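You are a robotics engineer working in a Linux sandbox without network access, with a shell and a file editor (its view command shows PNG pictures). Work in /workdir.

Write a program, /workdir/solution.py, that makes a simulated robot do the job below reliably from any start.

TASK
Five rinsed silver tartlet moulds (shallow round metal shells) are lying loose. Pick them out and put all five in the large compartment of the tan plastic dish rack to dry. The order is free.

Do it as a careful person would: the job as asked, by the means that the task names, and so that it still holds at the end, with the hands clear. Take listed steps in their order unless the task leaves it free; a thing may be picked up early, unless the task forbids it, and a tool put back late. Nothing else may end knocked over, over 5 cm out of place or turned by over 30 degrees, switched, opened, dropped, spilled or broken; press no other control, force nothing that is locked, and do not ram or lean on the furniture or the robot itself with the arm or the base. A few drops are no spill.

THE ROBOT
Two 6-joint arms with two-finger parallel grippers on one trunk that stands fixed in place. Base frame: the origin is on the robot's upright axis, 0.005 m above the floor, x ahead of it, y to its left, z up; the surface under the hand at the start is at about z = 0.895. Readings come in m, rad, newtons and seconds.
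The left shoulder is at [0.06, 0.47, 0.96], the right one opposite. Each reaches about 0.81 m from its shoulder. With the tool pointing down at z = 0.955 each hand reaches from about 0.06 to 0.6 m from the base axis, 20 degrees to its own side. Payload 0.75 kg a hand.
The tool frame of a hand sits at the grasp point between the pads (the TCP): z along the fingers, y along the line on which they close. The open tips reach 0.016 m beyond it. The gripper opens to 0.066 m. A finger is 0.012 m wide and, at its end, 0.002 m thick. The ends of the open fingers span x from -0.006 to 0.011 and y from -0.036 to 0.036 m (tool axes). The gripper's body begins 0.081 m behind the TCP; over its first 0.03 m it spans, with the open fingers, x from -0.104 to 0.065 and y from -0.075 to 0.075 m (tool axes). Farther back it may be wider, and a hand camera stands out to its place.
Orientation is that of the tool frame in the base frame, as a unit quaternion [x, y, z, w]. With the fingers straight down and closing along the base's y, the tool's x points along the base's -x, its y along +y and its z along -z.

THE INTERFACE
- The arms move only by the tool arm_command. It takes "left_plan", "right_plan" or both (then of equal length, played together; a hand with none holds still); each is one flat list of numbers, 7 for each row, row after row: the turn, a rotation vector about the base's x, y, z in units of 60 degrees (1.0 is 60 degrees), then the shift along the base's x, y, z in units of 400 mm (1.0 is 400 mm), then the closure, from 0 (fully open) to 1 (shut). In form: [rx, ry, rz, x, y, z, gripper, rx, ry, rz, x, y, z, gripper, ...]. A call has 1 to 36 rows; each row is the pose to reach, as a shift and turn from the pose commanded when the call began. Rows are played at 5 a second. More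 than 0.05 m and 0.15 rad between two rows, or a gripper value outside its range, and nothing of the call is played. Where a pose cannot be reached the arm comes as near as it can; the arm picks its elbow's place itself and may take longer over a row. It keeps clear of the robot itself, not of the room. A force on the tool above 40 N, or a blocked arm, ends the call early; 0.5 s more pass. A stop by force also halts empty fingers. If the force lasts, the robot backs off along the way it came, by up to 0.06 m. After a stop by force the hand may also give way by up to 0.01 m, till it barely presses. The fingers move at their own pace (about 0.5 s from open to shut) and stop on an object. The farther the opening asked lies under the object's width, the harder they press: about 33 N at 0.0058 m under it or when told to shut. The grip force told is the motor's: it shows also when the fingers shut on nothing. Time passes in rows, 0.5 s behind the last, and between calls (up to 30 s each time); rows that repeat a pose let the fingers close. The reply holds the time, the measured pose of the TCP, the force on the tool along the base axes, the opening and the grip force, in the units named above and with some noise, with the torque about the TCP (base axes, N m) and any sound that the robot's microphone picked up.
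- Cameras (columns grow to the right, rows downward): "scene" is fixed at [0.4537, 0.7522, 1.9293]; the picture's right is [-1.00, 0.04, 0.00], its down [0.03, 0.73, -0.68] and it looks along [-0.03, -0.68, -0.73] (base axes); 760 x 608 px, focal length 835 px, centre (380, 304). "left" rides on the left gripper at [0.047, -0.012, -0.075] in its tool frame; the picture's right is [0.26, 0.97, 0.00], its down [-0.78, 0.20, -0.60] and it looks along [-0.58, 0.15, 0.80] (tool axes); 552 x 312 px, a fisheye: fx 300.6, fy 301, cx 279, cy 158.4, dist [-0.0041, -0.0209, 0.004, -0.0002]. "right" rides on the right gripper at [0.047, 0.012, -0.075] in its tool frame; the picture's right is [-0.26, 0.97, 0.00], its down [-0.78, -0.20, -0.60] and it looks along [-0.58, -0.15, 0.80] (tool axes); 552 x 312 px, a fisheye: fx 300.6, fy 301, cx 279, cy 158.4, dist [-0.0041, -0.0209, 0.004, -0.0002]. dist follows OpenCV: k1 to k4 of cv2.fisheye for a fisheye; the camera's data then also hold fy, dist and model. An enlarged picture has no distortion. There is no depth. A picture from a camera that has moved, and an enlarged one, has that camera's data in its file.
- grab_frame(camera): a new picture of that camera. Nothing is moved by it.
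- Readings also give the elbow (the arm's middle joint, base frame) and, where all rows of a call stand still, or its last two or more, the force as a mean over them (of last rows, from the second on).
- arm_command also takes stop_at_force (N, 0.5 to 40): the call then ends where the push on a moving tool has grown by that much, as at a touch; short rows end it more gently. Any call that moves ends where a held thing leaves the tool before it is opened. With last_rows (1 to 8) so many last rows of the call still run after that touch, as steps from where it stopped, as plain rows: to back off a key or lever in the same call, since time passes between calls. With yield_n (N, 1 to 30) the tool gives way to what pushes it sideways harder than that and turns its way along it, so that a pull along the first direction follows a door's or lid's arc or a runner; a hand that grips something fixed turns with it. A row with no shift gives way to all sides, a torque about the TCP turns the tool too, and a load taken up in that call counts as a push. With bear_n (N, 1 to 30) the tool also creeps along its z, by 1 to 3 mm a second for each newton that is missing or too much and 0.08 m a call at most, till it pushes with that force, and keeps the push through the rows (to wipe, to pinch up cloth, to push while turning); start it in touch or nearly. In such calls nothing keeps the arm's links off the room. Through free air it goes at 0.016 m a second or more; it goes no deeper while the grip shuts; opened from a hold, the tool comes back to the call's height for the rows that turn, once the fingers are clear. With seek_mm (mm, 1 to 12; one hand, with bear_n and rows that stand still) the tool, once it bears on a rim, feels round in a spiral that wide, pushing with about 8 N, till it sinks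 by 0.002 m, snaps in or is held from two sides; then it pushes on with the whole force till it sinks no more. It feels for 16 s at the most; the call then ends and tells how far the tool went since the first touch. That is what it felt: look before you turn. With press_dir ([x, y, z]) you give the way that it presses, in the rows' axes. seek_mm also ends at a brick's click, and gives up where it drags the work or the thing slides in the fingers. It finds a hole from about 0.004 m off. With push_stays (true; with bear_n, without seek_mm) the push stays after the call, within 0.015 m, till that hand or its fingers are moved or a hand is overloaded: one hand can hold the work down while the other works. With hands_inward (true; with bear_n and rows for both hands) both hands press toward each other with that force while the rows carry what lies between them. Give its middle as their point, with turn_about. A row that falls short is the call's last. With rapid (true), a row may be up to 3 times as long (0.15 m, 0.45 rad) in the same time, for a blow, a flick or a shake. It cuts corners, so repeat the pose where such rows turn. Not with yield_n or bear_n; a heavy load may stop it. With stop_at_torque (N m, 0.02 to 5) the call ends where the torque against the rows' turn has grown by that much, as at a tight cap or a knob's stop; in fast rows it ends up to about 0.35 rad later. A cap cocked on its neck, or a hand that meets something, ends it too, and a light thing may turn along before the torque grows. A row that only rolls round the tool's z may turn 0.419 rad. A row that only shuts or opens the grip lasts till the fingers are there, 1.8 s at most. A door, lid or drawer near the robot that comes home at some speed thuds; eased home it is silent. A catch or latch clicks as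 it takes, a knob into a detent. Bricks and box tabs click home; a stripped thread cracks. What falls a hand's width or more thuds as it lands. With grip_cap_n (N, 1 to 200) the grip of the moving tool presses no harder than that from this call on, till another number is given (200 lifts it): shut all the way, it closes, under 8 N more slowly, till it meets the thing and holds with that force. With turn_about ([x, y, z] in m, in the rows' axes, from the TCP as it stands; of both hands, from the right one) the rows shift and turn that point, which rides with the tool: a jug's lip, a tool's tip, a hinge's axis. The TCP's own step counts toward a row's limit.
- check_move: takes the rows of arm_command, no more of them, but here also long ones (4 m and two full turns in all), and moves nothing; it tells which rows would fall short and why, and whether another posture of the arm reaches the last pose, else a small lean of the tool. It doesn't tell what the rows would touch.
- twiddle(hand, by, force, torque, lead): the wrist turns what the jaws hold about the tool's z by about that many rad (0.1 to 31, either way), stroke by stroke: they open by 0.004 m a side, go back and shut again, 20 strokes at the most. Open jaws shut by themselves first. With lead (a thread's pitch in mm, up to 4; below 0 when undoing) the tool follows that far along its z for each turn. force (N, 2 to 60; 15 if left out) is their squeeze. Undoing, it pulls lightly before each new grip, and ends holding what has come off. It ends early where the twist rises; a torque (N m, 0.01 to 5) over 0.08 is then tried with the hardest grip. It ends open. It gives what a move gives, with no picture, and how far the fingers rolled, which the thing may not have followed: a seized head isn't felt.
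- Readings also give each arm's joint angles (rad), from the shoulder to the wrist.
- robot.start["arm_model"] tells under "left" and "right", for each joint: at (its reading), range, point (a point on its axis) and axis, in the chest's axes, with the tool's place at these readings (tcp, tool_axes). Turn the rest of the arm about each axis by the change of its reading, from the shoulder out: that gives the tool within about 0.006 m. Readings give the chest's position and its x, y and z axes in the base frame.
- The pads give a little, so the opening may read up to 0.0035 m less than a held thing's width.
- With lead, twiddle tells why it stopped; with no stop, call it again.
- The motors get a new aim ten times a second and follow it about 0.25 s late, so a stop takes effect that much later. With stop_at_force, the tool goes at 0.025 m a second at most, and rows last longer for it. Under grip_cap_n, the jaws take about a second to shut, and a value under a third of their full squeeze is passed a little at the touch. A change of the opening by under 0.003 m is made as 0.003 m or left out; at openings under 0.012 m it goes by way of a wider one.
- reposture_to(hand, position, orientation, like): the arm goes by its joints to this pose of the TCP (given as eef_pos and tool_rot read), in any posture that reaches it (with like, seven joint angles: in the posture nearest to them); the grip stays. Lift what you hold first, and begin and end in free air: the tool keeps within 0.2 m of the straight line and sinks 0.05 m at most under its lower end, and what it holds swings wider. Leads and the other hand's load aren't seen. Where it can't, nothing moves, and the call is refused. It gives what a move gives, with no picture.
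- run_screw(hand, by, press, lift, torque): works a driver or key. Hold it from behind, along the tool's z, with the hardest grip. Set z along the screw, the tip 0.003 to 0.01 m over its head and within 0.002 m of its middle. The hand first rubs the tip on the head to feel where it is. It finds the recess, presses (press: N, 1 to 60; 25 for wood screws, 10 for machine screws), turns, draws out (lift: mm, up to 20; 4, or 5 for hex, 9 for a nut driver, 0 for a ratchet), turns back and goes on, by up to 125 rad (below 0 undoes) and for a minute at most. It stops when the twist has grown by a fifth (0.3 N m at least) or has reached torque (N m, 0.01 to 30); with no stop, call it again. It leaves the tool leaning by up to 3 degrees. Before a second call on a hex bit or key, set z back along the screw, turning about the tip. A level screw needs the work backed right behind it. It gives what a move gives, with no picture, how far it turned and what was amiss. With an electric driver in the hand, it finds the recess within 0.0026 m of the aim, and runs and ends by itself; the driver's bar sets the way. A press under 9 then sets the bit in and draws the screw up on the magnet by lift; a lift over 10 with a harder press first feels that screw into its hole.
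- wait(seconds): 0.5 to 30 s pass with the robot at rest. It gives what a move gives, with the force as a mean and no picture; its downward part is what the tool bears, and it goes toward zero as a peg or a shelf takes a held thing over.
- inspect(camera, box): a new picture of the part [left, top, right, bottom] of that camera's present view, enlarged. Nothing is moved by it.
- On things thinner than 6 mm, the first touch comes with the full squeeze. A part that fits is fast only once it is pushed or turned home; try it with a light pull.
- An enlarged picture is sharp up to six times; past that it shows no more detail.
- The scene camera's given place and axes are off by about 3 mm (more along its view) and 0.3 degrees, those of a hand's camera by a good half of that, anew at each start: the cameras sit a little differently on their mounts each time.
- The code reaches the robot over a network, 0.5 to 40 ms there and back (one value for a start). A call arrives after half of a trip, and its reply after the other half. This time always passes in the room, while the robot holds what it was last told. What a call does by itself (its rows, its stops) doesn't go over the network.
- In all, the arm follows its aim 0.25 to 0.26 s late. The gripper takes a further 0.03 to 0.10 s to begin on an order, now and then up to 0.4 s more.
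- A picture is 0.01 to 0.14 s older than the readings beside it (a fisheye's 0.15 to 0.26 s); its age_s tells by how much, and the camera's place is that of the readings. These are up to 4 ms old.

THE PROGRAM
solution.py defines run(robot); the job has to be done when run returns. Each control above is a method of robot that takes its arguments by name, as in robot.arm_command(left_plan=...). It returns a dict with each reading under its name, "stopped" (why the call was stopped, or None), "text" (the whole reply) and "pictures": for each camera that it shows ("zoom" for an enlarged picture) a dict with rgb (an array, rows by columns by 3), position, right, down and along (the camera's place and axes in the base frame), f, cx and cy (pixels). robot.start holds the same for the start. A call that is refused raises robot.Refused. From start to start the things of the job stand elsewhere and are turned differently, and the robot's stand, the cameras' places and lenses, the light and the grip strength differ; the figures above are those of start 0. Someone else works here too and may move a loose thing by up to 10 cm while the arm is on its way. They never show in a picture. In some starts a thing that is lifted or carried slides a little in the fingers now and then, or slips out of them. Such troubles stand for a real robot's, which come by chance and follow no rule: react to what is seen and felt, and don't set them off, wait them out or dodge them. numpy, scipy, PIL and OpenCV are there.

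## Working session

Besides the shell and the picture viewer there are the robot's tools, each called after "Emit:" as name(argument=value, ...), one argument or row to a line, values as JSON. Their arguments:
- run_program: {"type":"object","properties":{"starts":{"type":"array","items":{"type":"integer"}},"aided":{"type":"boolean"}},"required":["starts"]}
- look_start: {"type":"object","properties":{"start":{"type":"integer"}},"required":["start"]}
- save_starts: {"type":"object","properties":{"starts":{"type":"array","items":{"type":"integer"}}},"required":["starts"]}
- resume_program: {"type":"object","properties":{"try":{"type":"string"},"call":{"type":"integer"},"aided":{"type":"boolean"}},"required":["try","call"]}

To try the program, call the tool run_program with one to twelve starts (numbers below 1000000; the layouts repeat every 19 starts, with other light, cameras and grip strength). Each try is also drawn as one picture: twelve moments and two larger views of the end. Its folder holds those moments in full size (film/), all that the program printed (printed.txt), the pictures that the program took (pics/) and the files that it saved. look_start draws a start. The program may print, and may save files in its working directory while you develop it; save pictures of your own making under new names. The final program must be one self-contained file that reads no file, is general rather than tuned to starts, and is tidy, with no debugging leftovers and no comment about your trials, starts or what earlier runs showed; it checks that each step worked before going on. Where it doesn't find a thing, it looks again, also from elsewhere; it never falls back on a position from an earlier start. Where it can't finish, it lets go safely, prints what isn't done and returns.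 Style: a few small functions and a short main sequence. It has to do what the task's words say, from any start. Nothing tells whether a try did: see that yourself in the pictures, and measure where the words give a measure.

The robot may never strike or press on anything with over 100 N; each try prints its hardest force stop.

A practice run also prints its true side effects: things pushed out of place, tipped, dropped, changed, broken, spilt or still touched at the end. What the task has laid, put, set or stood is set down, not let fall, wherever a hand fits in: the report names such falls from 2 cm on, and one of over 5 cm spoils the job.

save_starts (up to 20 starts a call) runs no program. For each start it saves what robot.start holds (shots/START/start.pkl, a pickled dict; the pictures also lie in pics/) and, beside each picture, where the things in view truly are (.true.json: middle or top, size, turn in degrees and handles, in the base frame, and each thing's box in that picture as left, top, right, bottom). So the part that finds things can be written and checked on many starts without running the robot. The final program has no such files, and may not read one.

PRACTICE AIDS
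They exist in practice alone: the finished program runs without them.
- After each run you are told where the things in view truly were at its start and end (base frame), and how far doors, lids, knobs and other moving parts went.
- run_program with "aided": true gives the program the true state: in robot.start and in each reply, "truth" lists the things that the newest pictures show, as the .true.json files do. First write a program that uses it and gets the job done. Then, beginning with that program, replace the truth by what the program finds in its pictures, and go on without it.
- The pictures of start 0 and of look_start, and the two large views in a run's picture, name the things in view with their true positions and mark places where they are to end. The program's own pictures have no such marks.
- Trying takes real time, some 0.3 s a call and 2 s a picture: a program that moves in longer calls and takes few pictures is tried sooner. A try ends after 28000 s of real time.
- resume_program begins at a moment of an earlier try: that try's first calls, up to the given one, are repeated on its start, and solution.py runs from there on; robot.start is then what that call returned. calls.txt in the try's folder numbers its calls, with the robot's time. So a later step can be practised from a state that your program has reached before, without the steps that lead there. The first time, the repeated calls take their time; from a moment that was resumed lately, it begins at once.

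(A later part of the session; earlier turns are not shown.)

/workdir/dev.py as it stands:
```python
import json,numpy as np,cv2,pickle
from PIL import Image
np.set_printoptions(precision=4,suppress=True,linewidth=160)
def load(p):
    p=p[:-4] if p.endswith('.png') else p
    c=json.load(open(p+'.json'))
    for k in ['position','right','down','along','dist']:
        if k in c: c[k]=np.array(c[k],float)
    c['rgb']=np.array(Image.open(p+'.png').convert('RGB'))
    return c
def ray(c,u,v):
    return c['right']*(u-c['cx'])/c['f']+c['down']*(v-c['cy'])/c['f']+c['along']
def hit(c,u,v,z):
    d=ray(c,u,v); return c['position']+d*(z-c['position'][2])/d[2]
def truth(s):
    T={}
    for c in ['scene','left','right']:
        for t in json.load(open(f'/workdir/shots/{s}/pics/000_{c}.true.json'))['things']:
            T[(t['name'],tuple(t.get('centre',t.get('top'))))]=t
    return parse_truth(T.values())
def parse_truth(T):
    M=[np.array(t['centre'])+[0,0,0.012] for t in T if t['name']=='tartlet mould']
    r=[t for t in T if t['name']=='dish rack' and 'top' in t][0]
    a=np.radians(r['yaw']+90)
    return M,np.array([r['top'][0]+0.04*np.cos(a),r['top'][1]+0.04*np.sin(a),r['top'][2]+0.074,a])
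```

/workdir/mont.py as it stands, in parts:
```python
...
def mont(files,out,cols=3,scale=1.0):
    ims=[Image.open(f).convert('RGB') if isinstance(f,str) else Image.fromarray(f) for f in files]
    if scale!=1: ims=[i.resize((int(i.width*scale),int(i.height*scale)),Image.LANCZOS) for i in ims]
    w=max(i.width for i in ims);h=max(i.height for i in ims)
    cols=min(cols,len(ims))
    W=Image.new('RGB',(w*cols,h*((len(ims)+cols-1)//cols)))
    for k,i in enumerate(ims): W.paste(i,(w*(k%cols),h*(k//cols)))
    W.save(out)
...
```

```bash
cd /workdir; cat > fric.py <<'E'
from dev import *
from scipy.spatial.transform import Rotation
J6=[0,1,3,4,5,6]
def fk(m,q):
    R=np.eye(3);t=np.array([0,0,.96]); A=[];P=[]
    for i,j in enumerate(J6):
        ax=np.array(m['axis'][j]);pt=np.array(m['point'][j])
        A.append(R@ax);P.append(R@pt+t)
        Q=Rotation.from_rotvec(ax*(q[i]-m['at'][j])).as_matrix()
        t=t+R@(pt-Q@pt);R=R@Q
    p=R@m['tcp']+t
    return p,R@np.array(m['tool_axes']).T,np.vstack([np.cross(A,p-np.array(P)).T,np.array(A).T])
def ik(m,p,R,q):
    q=q.copy()
    for i in range(20):
        a,B,J=fk(m,q); q+=np.linalg.solve(J,np.r_[p-a,Rotation.from_matrix(R@B.T).as_rotvec()])
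    return q
if __name__=='__main__':
  import glob
  for s in [0,8]:
    model,log=pickle.load(open(glob.glob(f'runs/004_start{s}/**/log.pkl',recursive=True)[0],'rb'))
    for hand in ['right','left']:
        m=model[hand];D=[];E=[];S=[];prev=np.array(m['at'])[J6];FE=[];Q=[]
        for l in log:
            if l['hand']!=hand: continue
            q=np.array(l['r'][hand+'_joint angles'])[J6]
            FE.append(fk(m,q)[0]-l['r'][hand+'_eef_pos'])
            qc=ik(m,l['p'],l['R'],q)
            D.append(q-prev);E.append(qc-q);prev=q;S.append(l['step']);Q.append(q)
        D,E,S,Q=map(np.array,(D,E,S,Q))
        print(s,hand,'fk err',np.abs(FE).max(0))
        for j in range(6):
            o=''
            for sg in (1,-1):
                k=sg*D[:,j]>0.002
                o+=f'  {sg:+d}: {E[k,j].mean()*1000:6.1f} sd {E[k,j].std()*1000:4.1f}'
            print('   j',j,o)
        if s==0 and hand=='right':
            for d,e,st in list(zip(D,E,S))[:30]: print(st,np.round(d*1000).astype(int),np.round(e*1000).astype(int))
E
python fric.py
```

```text
0 right fk err [0.0006 0.0007 0.0009]
   j 0   +1:   -0.8 sd  2.4  -1:   -5.7 sd  1.7
   j 1   +1:   -0.4 sd  3.1  -1:  -31.9 sd  7.5
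   j 2   +1:    9.3 sd  3.7  -1:   -7.7 sd  3.5
   j 3   +1:    6.4 sd  4.5  -1:    1.9 sd  3.8
   j 4   +1:   -9.7 sd  3.8  -1:  -17.0 sd  4.2
   j 5   +1:   -1.7 sd  5.0  -1:   -7.4 sd  5.2
0.03 [ 893  696 -411 -361 -652 2371] [  1   0 -12  -7  -7  11]
0.03 [ 0  5 -7 -2  2  2] [ 1 -5 -5 -5 -9  9]
0.005 [  28    7 -103    0   99   -3] [  2  -5  -2  -6 -10   4]
0.002 [  5   2 -15   0  16  -2] [  1  -5  -4  -6 -11   5]
0.01 [ -72   -2  172    4 -190   -7] [ -4  -8   8  -2 -16   4]
0.002 [ -7   0  11   0 -13  -2] [ -4  -6   6  -1 -15   3]
0.005 [ 60   0  40 -23  -1  70] [  1 -28  11  -7 -12   9]
0.002 [ 2  0 16 -3 -9  9] [  1 -29  12  -7 -17   8]
0.01 [-37 -56  45  15   0 -47] [ -7 -40   6  -1  -7  -2]
0.002 [ -5 -12  19   0  -4  -2] [ -6 -40  11  -1 -17   1]
0.03 [-208  -14  -61  290  -64 -663] [ -8 -19 -13  13 -13 -13]
0.03 [-4  0 -3  7  0 -4] [ -4 -19 -10   6 -13  -9]
0.005 [ 46  40 -42 -24  -7  51] [  1  -4  -6   0 -19   0]
0.002 [ 9  5 -2 -6 -5 10] [ -1   0 -11   2 -15  -2]
0.01 [ -20   39 -119   14   71  -29] [-5 -3 -7  5 -9 -8]
0.002 [  0  15 -24   2   9   0] [ -1  -1 -10   1  -7  -4]
0.005 [ -50 -176  342   21 -141  -46] [ -5 -37   6   5 -17  -8]
0.002 [ -4 -12  23   2 -11  -3] [ -4 -39   7   4 -16  -7]
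0.01 [-43  26 -94  26  37 -54] [ -5   2 -14   5  -7  -7]
0.002 [-11   2  -2   5   0 -11] [ -3  -5  -1   6 -13  -8]
0.03 [ 255 -315  380 -153  -21  323] [  2 -32   8  -4  -8   2]
0.03 [ 2 -1  2 -6  0  3] [  0 -31   6   2  -8  -1]
0.005 [ 43 -51  -7 -14  77  32] [ -5 -33  -7   4  -6  -7]
0.002 [  2 -12  -5   0  17   2] [ -1 -28  -6   2 -11  -5]
0.01 [-110   31  -35   54  -38 -121] [ -8   4 -11   8 -16 -10]
0.002 [-14   6 -18   9   5 -17] [ -5  -1  -4   6 -13  -7]
0.005 [ 54  87 -43 -31 -28  70] [ -1   0  -6   1 -18  -3]
0.002 [  0  12 -16   0   0   0] [ -4   2  -8   4 -14  -8]
0.01 [ 75 -38   5 -33  58  73] [ -6 -32   9   3 -10  -9]
0.002 [ 6  0 -5 -2 15  2] [ -5 -27  -5   3 -11  -7]
0 left fk err [0.0006 0.0007 0.001 ]
   j 0   +1:    2.1 sd  1.9  -1:   -3.7 sd  2.0
   j 1   +1:    6.1 sd  2.9  -1:  -25.7 sd  6.5
   j 2   +1:    5.0 sd  3.6  -1:  -13.1 sd  5.2
   j 3   +1:    7.1 sd  2.1  -1:    1.7 sd  2.2
   j 4   +1:   -6.5 sd  3.1  -1:  -12.8 sd  3.7
   j 5   +1:    0.1 sd  3.1  -1:   -6.8 sd  3.4
8 right fk err [0.0006 0.0008 0.0008]
   j 0   +1:   -1.2 sd  2.8  -1:   -7.6 sd  2.3
   j 1   +1:    1.0 sd  6.9  -1:  -31.9 sd  5.7
   j 2   +1:    5.6 sd  5.4  -1:   -9.2 sd  6.0
   j 3   +1:    9.4 sd  5.2  -1:    3.1 sd  4.1
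   j 4   +1:   -5.5 sd  5.6  -1:  -13.7 sd  4.8
   j 5   +1:   -6.4 sd  4.4  -1:  -15.0 sd  4.8
8 left fk err [0.0006 0.0006 0.0012]
   j 0   +1:    3.1 sd  3.3  -1:   -2.8 sd  2.4
   j 1   +1:    8.4 sd  2.8  -1:  -26.3 sd  6.5
   j 2   +1:    1.4 sd  6.3  -1:  -15.1 sd  6.2
   j 3   +1:    4.7 sd  2.5  -1:   -0.2 sd  2.1
   j 4   +1:   -1.7 sd  5.0  -1:   -9.7 sd  5.7
   j 5   +1:    2.9 sd  3.4  -1:   -4.6 sd  4.0
```

```bash
cd /workdir; cat > vis.py <<'E'
import cv2
import numpy as np
from scipy.optimize import minimize
from scipy.ndimage import map_coordinates
from scipy.spatial.transform import Rotation
UP=np.array([0,0,1.])
RIM,BASE,DEPTH=0.047,0.032,0.024
RACK_H=0.078
def unit(v): return v/np.linalg.norm(v,axis=-1,keepdims=True)
def project(picture, points):
    x,y,z=np.moveaxis((points-picture['position'])@np.array([picture[k] for k in('right','down','along')]).T,-1,0)
    if picture.get('model')=='fisheye':
        r=np.hypot(x,y)+1e-9
        a=np.minimum(np.arctan2(r,z),1.4)
        scale=a*np.polyval([*picture['dist'][::-1],1],a*a)/r
    else: scale=1/np.maximum(z,1e-3)
    return np.stack([picture['f']*x*scale+picture['cx']-.5,picture.get('fy',picture['f'])*y*scale+picture['cy']-.5],-1)
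def top_view(picture,image,grid):
    uv=project(picture,grid).astype(np.float32)
    return cv2.remap(image,uv,None,cv2.INTER_LINEAR,borderMode=cv2.BORDER_REPLICATE)
def edge_field(image,blur=0.8,tau=0.02):
    im=cv2.GaussianBlur(np.log(image.astype(np.float32)+20),(0,0),blur)
    gy,gx=np.gradient(im,axis=(0,1))
    t=((gx+1j*gy)**2).mean(-1)
    return t/(abs(t)+tau**2)
def ring(r,z,n=112):
    a=np.arange(n)*2*np.pi/n
    return np.column_stack([r*np.cos(a),r*np.sin(a),np.full(n,z),-np.sin(a),np.cos(a),0*a])
def line(a,b,z):
    a,b=np.array([*a,z]),np.array([*b,z]); n=int(np.linalg.norm(b-a)/0.002)
    return np.column_stack([np.linspace(a,b,n),np.tile(unit(b-a),(n,1))])
def frame(u,v,z,c=0.025):
    return [line((s*u,c-v),(s*u,v-c),z) for s in(-1,1)]+[line((c-u,s*v),(u-c,s*v),z) for s in(-1,1)]
MOULD=np.vstack([ring(RIM,0,140),ring(BASE,0.002-DEPTH,70)])
RACK=np.vstack(frame(.183,.163,0)+frame(.173,.153,0)+[line((.073,-.14),(.073,.14),-.011)]+[line((-.15,.056-.028*k),(.05,.056-.028*k),-.038) for k in range(7)])
def match(picture,shapes,centre,half,res,seen=None):
    xs,ys=[c+np.arange(-h,h+1e-9,res) for c,h in zip(centre,half)]
    grid=np.dstack([*np.meshgrid(xs,ys),np.full((len(ys),len(xs)),centre[2])])
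    total=np.zeros((len(shapes),*grid.shape[:2])); count=np.zeros_like(total)
    for z in np.unique(shapes[0][:,2]):
        g=grid+z*UP
        uv=project(picture,g); h,w=picture['rgb'].shape[:2]
        ok=((uv>1)&(uv<[w-2,h-2])).all(-1)
        if seen is not None: ok&=seen(g)
        f=edge_field(top_view(picture,picture['rgb'],g))*ok
        for i,s in enumerate(shapes):
            s=s[s[:,2]==z]; ij=np.round(s[:,:2]/res).astype(int); n=abs(ij).max()
            t=-(s[:,3]+1j*s[:,4])**2
            for im,wt,out in((f.real,t.real,total),(f.imag,t.imag,total),(ok,1,count)):
                k=np.zeros((2*n+1,2*n+1),np.float32); np.add.at(k,(ij[:,1]+n,ij[:,0]+n),wt)
                out[i]+=cv2.filter2D(im.astype(np.float32),-1,k,borderType=cv2.BORDER_CONSTANT)
    return grid,total/len(shapes[0]),count/len(shapes[0])
def turned(shape,R): return np.hstack([shape[:,:3]@R.T,shape[:,3:]@R.T])
def rz(a): return np.array([[np.cos(a),-np.sin(a),0],[np.sin(a),np.cos(a),0],[0,0,1]])
def find_rack(picture,z):
    yaws=np.radians(np.arange(-30,30.1,1.5))
    grid,sc,_=match(picture,[turned(RACK,rz(a)) for a in yaws],(.55,-.2,z+RACK_H),(.45,.8),.003)
    k,i,j=np.unravel_index(sc.argmax(),sc.shape)
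    m=sc.max(0); d=np.linalg.norm(grid-grid[i,j],axis=-1)
    return grid[i,j],yaws[k],sc.max(),m[d>0.02].max()
E
cat > t1.py <<'E'
from dev import *; from vis import *
import time
for s in range(19):
    pic=pickle.load(open(f'shots/{s}/start.pkl','rb'))['pictures']['scene']
    M,rack=truth(s); z=rack[2]-RACK_H
    t=time.time()
    c,a,sc,sc2=find_rack(pic,z); t1=time.time()
    def seen(g):
        d=pic['position']-g
        l=(g+d*((c[2]-g[...,2])/d[...,2])[...,None]-c)@rz(a)
        return (abs(l[...,0])>.186)|(abs(l[...,1])>.166)
    grid,S,C=match(pic,[MOULD],(.55,c[1]+.25,z+DEPTH),(.4,.4),.002,seen)
    S=S[0]/np.sqrt(np.maximum(C[0],.1)); o=[]
    for k in range(7):
        i,j=np.unravel_index(S.argmax(),S.shape); p=grid[i,j]
        e=min((p-m for m in M),key=np.linalg.norm)
        o.append(f'{S[i,j]:.2f}/{C[0,i,j]:.1f}'+(f'({e[0]*1000:.0f},{e[1]*1000:.0f})' if np.linalg.norm(e)<.025 else 'X'))
        S[np.linalg.norm(grid-p,axis=-1)<.07]=0
    print(s,np.round((c-rack[:3])[:2]*1000),f'{np.degrees(a-rack[3]):.1f} {sc:.2f} {sc2:.2f} t{t1-t:.1f} {time.time()-t1:.1f}',*o)
E
python t1.py
```

```text
0 [ -1. -17.] 0.5 0.89 0.74 t2.1 0.1 0.81/1.0(-4,-14) 0.80/1.0(-4,-11) 0.80/1.0(-4,-14) 0.78/1.0(-3,-14) 0.77/1.0(-3,-13) 0.43/1.0X 0.35/0.8X
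1 [ 0. -6.] 0.5 0.70 0.55 t2.0 0.1 0.67/1.0(1,-9) 0.62/1.0(0,-9) 0.58/1.0(1,-9) 0.54/0.6(4,-11) 0.43/1.0X 0.41/0.3(0,-10) 0.33/1.0X
2 [11.  1.] -1.0 0.68 0.55 t1.9 0.1 0.85/1.0(9,3) 0.80/1.0(9,2) 0.80/1.0(9,4) 0.77/1.0(10,2) 0.76/1.0(9,4) 0.46/0.5X 0.45/0.3X
3 [-3. -2.] 1.5 0.62 0.46 t2.0 0.1 0.68/1.0(-2,0) 0.62/1.0(-3,-3) 0.62/0.8(-1,-3) 0.47/0.4(-2,-4) 0.44/0.4(-2,-2) 0.36/0.2X 0.36/1.0X
4 [-3. 14.] -1.0 0.62 0.52 t1.9 0.1 0.70/1.0(-1,13) 0.64/0.8(-2,10) 0.60/0.6(-2,13) 0.58/1.0(-1,12) 0.53/0.6(0,11) 0.31/1.0X 0.29/0.8X
5 [ 2. -0.] -0.5 0.87 0.71 t2.0 0.1 0.82/1.0(1,0) 0.81/1.0(2,-1) 0.81/1.0(1,-1) 0.76/1.0(1,-1) 0.68/1.0(1,-1) 0.46/1.0X 0.39/0.6X
6 [ 3. -9.] 0.0 0.93 0.73 t1.9 0.1 0.82/1.0(0,-5) 0.80/1.0(3,-6) 0.79/1.0(1,-6) 0.76/1.0(1,-4) 0.73/1.0(0,-5) 0.46/1.0X 0.43/0.4X
7 [ 6. -5.] 0.0 0.64 0.52 t2.0 0.1 0.74/1.0(6,-4) 0.71/1.0(5,-3) 0.58/0.7(5,-4) 0.57/1.0(7,-3) 0.49/0.4(6,-4) 0.42/1.0X 0.32/1.0X
8 [ 1. -7.] -0.5 0.89 0.74 t1.9 0.1 0.80/1.0(-2,-5) 0.79/1.0(-1,-5) 0.79/1.0(-1,-2) 0.77/1.0(-2,-5) 0.72/1.0(-2,-6) 0.36/1.0X 0.35/0.5X
9 [-4. -9.] -0.5 0.77 0.61 t2.0 0.1 0.59/1.0(-6,-8) 0.54/0.7(-3,-10) 0.48/0.8(-2,-8) 0.48/1.0(-3,-6) 0.43/0.3(-3,-8) 0.35/1.0X 0.35/1.0X
10 [-2. -2.] 0.0 0.91 0.73 t1.9 0.1 0.81/1.0(1,-4) 0.79/1.0(1,-1) 0.79/1.0(-1,-1) 0.76/1.0(1,-4) 0.73/1.0(1,-3) 0.47/0.5X 0.38/0.4X
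11 [-4. -5.] 0.0 0.77 0.65 t2.0 0.1 0.77/1.0(-1,-3) 0.75/1.0(-1,-3) 0.70/1.0(-1,-3) 0.70/1.0(-2,-5) 0.67/1.0(-2,-5) 0.36/1.0X 0.34/1.0X
12 [  2. -12.] -0.5 0.80 0.65 t2.0 0.1 0.83/1.0(1,-8) 0.79/1.0(3,-6) 0.76/1.0(1,-6) 0.74/1.0(2,-6) 0.73/1.0(1,-7) 0.41/0.7X 0.36/0.7X
13 [ -3. -10.] 0.0 0.85 0.67 t1.9 0.1 0.79/1.0(-4,-10) 0.71/1.0(-3,-10) 0.69/1.0(-6,-12) 0.56/0.7(-2,-13) 0.50/0.5(-4,-12) 0.47/1.0X 0.39/1.0X
14 [ 7. -2.] 0.5 0.84 0.66 t2.0 0.1 0.80/1.0(10,0) 0.78/1.0(9,-1) 0.77/1.0(9,0) 0.75/1.0(8,3) 0.69/1.0(7,0) 0.47/1.0X 0.44/1.0X
15 [-4. -7.] 0.0 0.92 0.76 t1.9 0.1 0.81/1.0(-4,-8) 0.79/1.0(-3,-7) 0.78/1.0(-4,-7) 0.74/1.0(-3,-8) 0.73/1.0(-3,-4) 0.49/1.0X 0.39/0.4X
16 [ 3. -2.] -0.5 0.81 0.63 t2.0 0.1 0.73/1.0(3,0) 0.73/1.0(2,2) 0.72/1.0(3,-1) 0.70/1.0(2,1) 0.67/1.0(3,1) 0.46/1.0X 0.36/1.0X
17 [ 0. -3.] 0.5 0.77 0.59 t1.9 0.1 0.82/1.0(1,-1) 0.79/1.0(-1,0) 0.78/1.0(1,-2) 0.77/1.0(1,-1) 0.73/1.0(1,-2) 0.42/1.0X 0.40/1.0X
18 [-6.  4.] -0.5 0.80 0.66 t2.0 0.1 0.77/1.0(-4,4) 0.76/1.0(-6,4) 0.74/1.0(-3,3) 0.69/1.0(-3,2) 0.69/1.0(-6,4) 0.47/1.0X 0.34/1.0X
```

```bash
cd /workdir; cat > t2.py <<'E'
from dev import *; from vis import *; from mont import mont
def toolpose(pic,hand):
    s=1 if hand=='left' else -1
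    C=np.array([[.26*s,.97,0],[-.78,.2*s,-.6],[-.58,.15*s,.8]]); u,_,v=np.linalg.svd(C); C=u@v
    R=np.array([pic['right'],pic['down'],pic['along']]).T@C
    return pic['position']-R@[.047,-.012*s,-.075],R
FINGER=np.array([[x,y,z] for z,xs,t in((.017,(-.005,.006),.003),(-.038,(-.016,.02),.023),(-.05,(-.016,.023),.023),(-.075,(-.016,.02),.025)) for x in xs for y in(-.001,t)])
ims=[]
import glob
for hand,k,w in [('right',0,.066),('right',2,.0198),('right',7,.0036),('left',0,.066),('left',2,.0198),('left',5,.0017)]:
    pic=load(sorted(glob.glob(f'runs/003_start0/pics/*_{hand}.png'))[k]); p,R=toolpose(pic,hand)
    im=(255*(pic['rgb']/255)**.6).astype(np.uint8)
    for s in(1,-1):
        uv=project(pic,p+((FINGER+[0,w/2,0])*[1,s,1])@R.T)
        cv2.polylines(im,[cv2.convexHull(uv.astype(np.int32))],True,(255,0,0))
        for q in uv: cv2.circle(im,tuple(q.astype(int)),2,(0,255,0),-1)
    ims.append(im)
mont(ims,'pics/v.png',3)
E
python t2.py
```

```text
(no output)
```

View /workdir/pics/v.png

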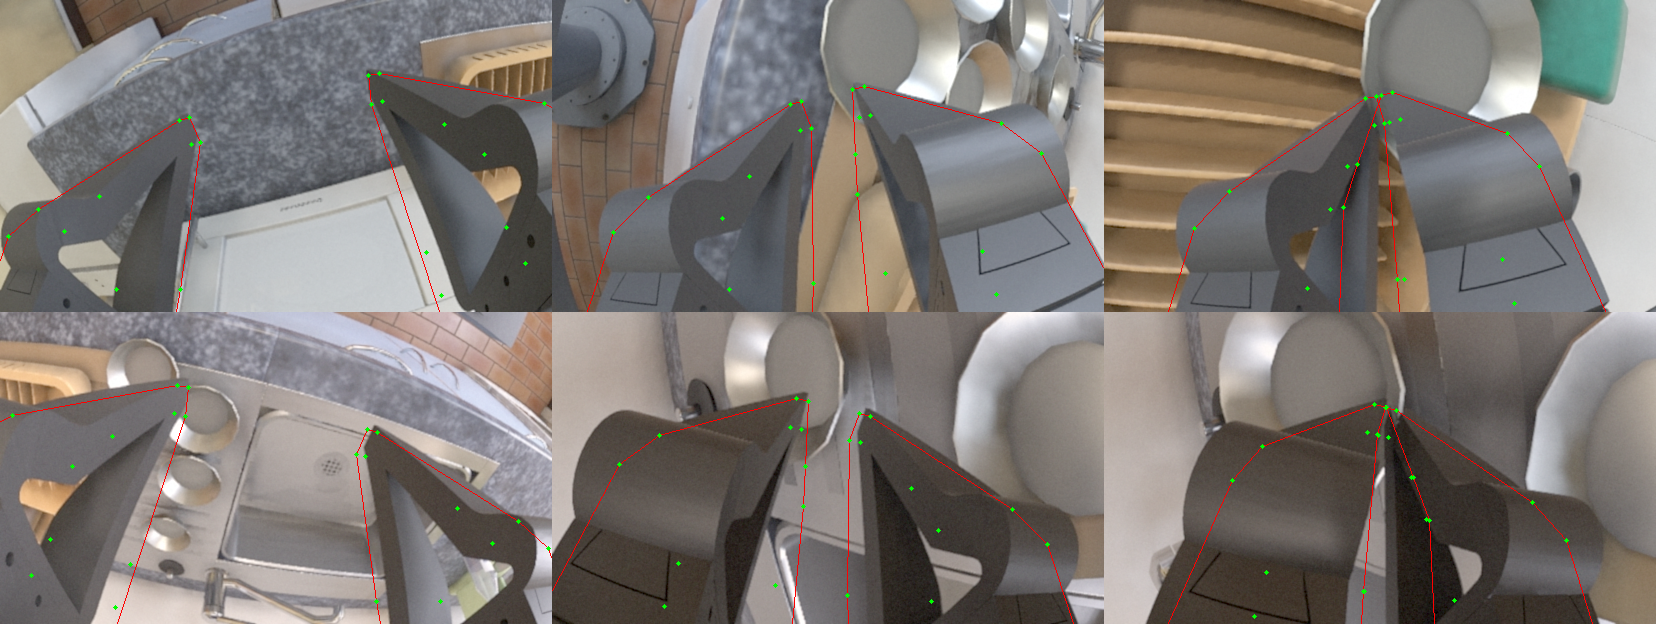

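```bash
cd /workdir; cat > t3.py <<'E'
from fric import *
import glob
for s in [0,8]:
    model,log=pickle.load(open(glob.glob(f'runs/004_start{s}/**/log.pkl',recursive=True)[0],'rb'))
    for hand in ['right','left']:
        m=model[hand];D=[];E=[];W=[];prev=np.array(m['at'])[J6]
        for l in log:
            if l['hand']!=hand: continue
            q=np.array(l['r'][hand+'_joint angles'])[J6]
            qc=ik(m,l['p'],l['R'],q)
            if l['step']<.02: D.append(q-prev);E.append(qc-q);W.append(np.linalg.norm((l['p']-.2*l['R'][:,2]-m['point'][1])[:2]))
            prev=q
        D,E,W=map(np.array,(D,E,W))
        for j in (1,2):
            o=[]
            for sg in(1,-1):
                k=sg*D[:,j]>.004; c=np.polyfit(W[k]-.42,E[k,j],1); o+=[c,round(np.std(np.polyval(c,W[k]-.42)-E[k,j]),4)]
            print(s,hand,j,*o)
E
python t3.py
```

```text
0 right 1 [-0.0162 -0.0009] 0.0021 [-0.0773 -0.0388] 0.0016
0 right 2 [-0.0127  0.0094] 0.0027 [-0.0059 -0.0073] 0.0031
0 left 1 [-0.048   0.0054] 0.0018 [-0.1026 -0.0306] 0.0016
0 left 2 [-0.0214  0.0045] 0.003 [ 0.0341 -0.0117] 0.0031
8 right 1 [-0.0228  0.001 ] 0.0039 [-0.0886 -0.0387] 0.0029
8 right 2 [-0.0073  0.0065] 0.0031 [-0.0091 -0.0083] 0.0058
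8 left 1 [0.0082 0.009 ] 0.0021 [-0.1079 -0.0316] 0.0028
8 left 2 [-0.0151  0.0011] 0.0035 [-0.0752 -0.0162] 0.0051
```

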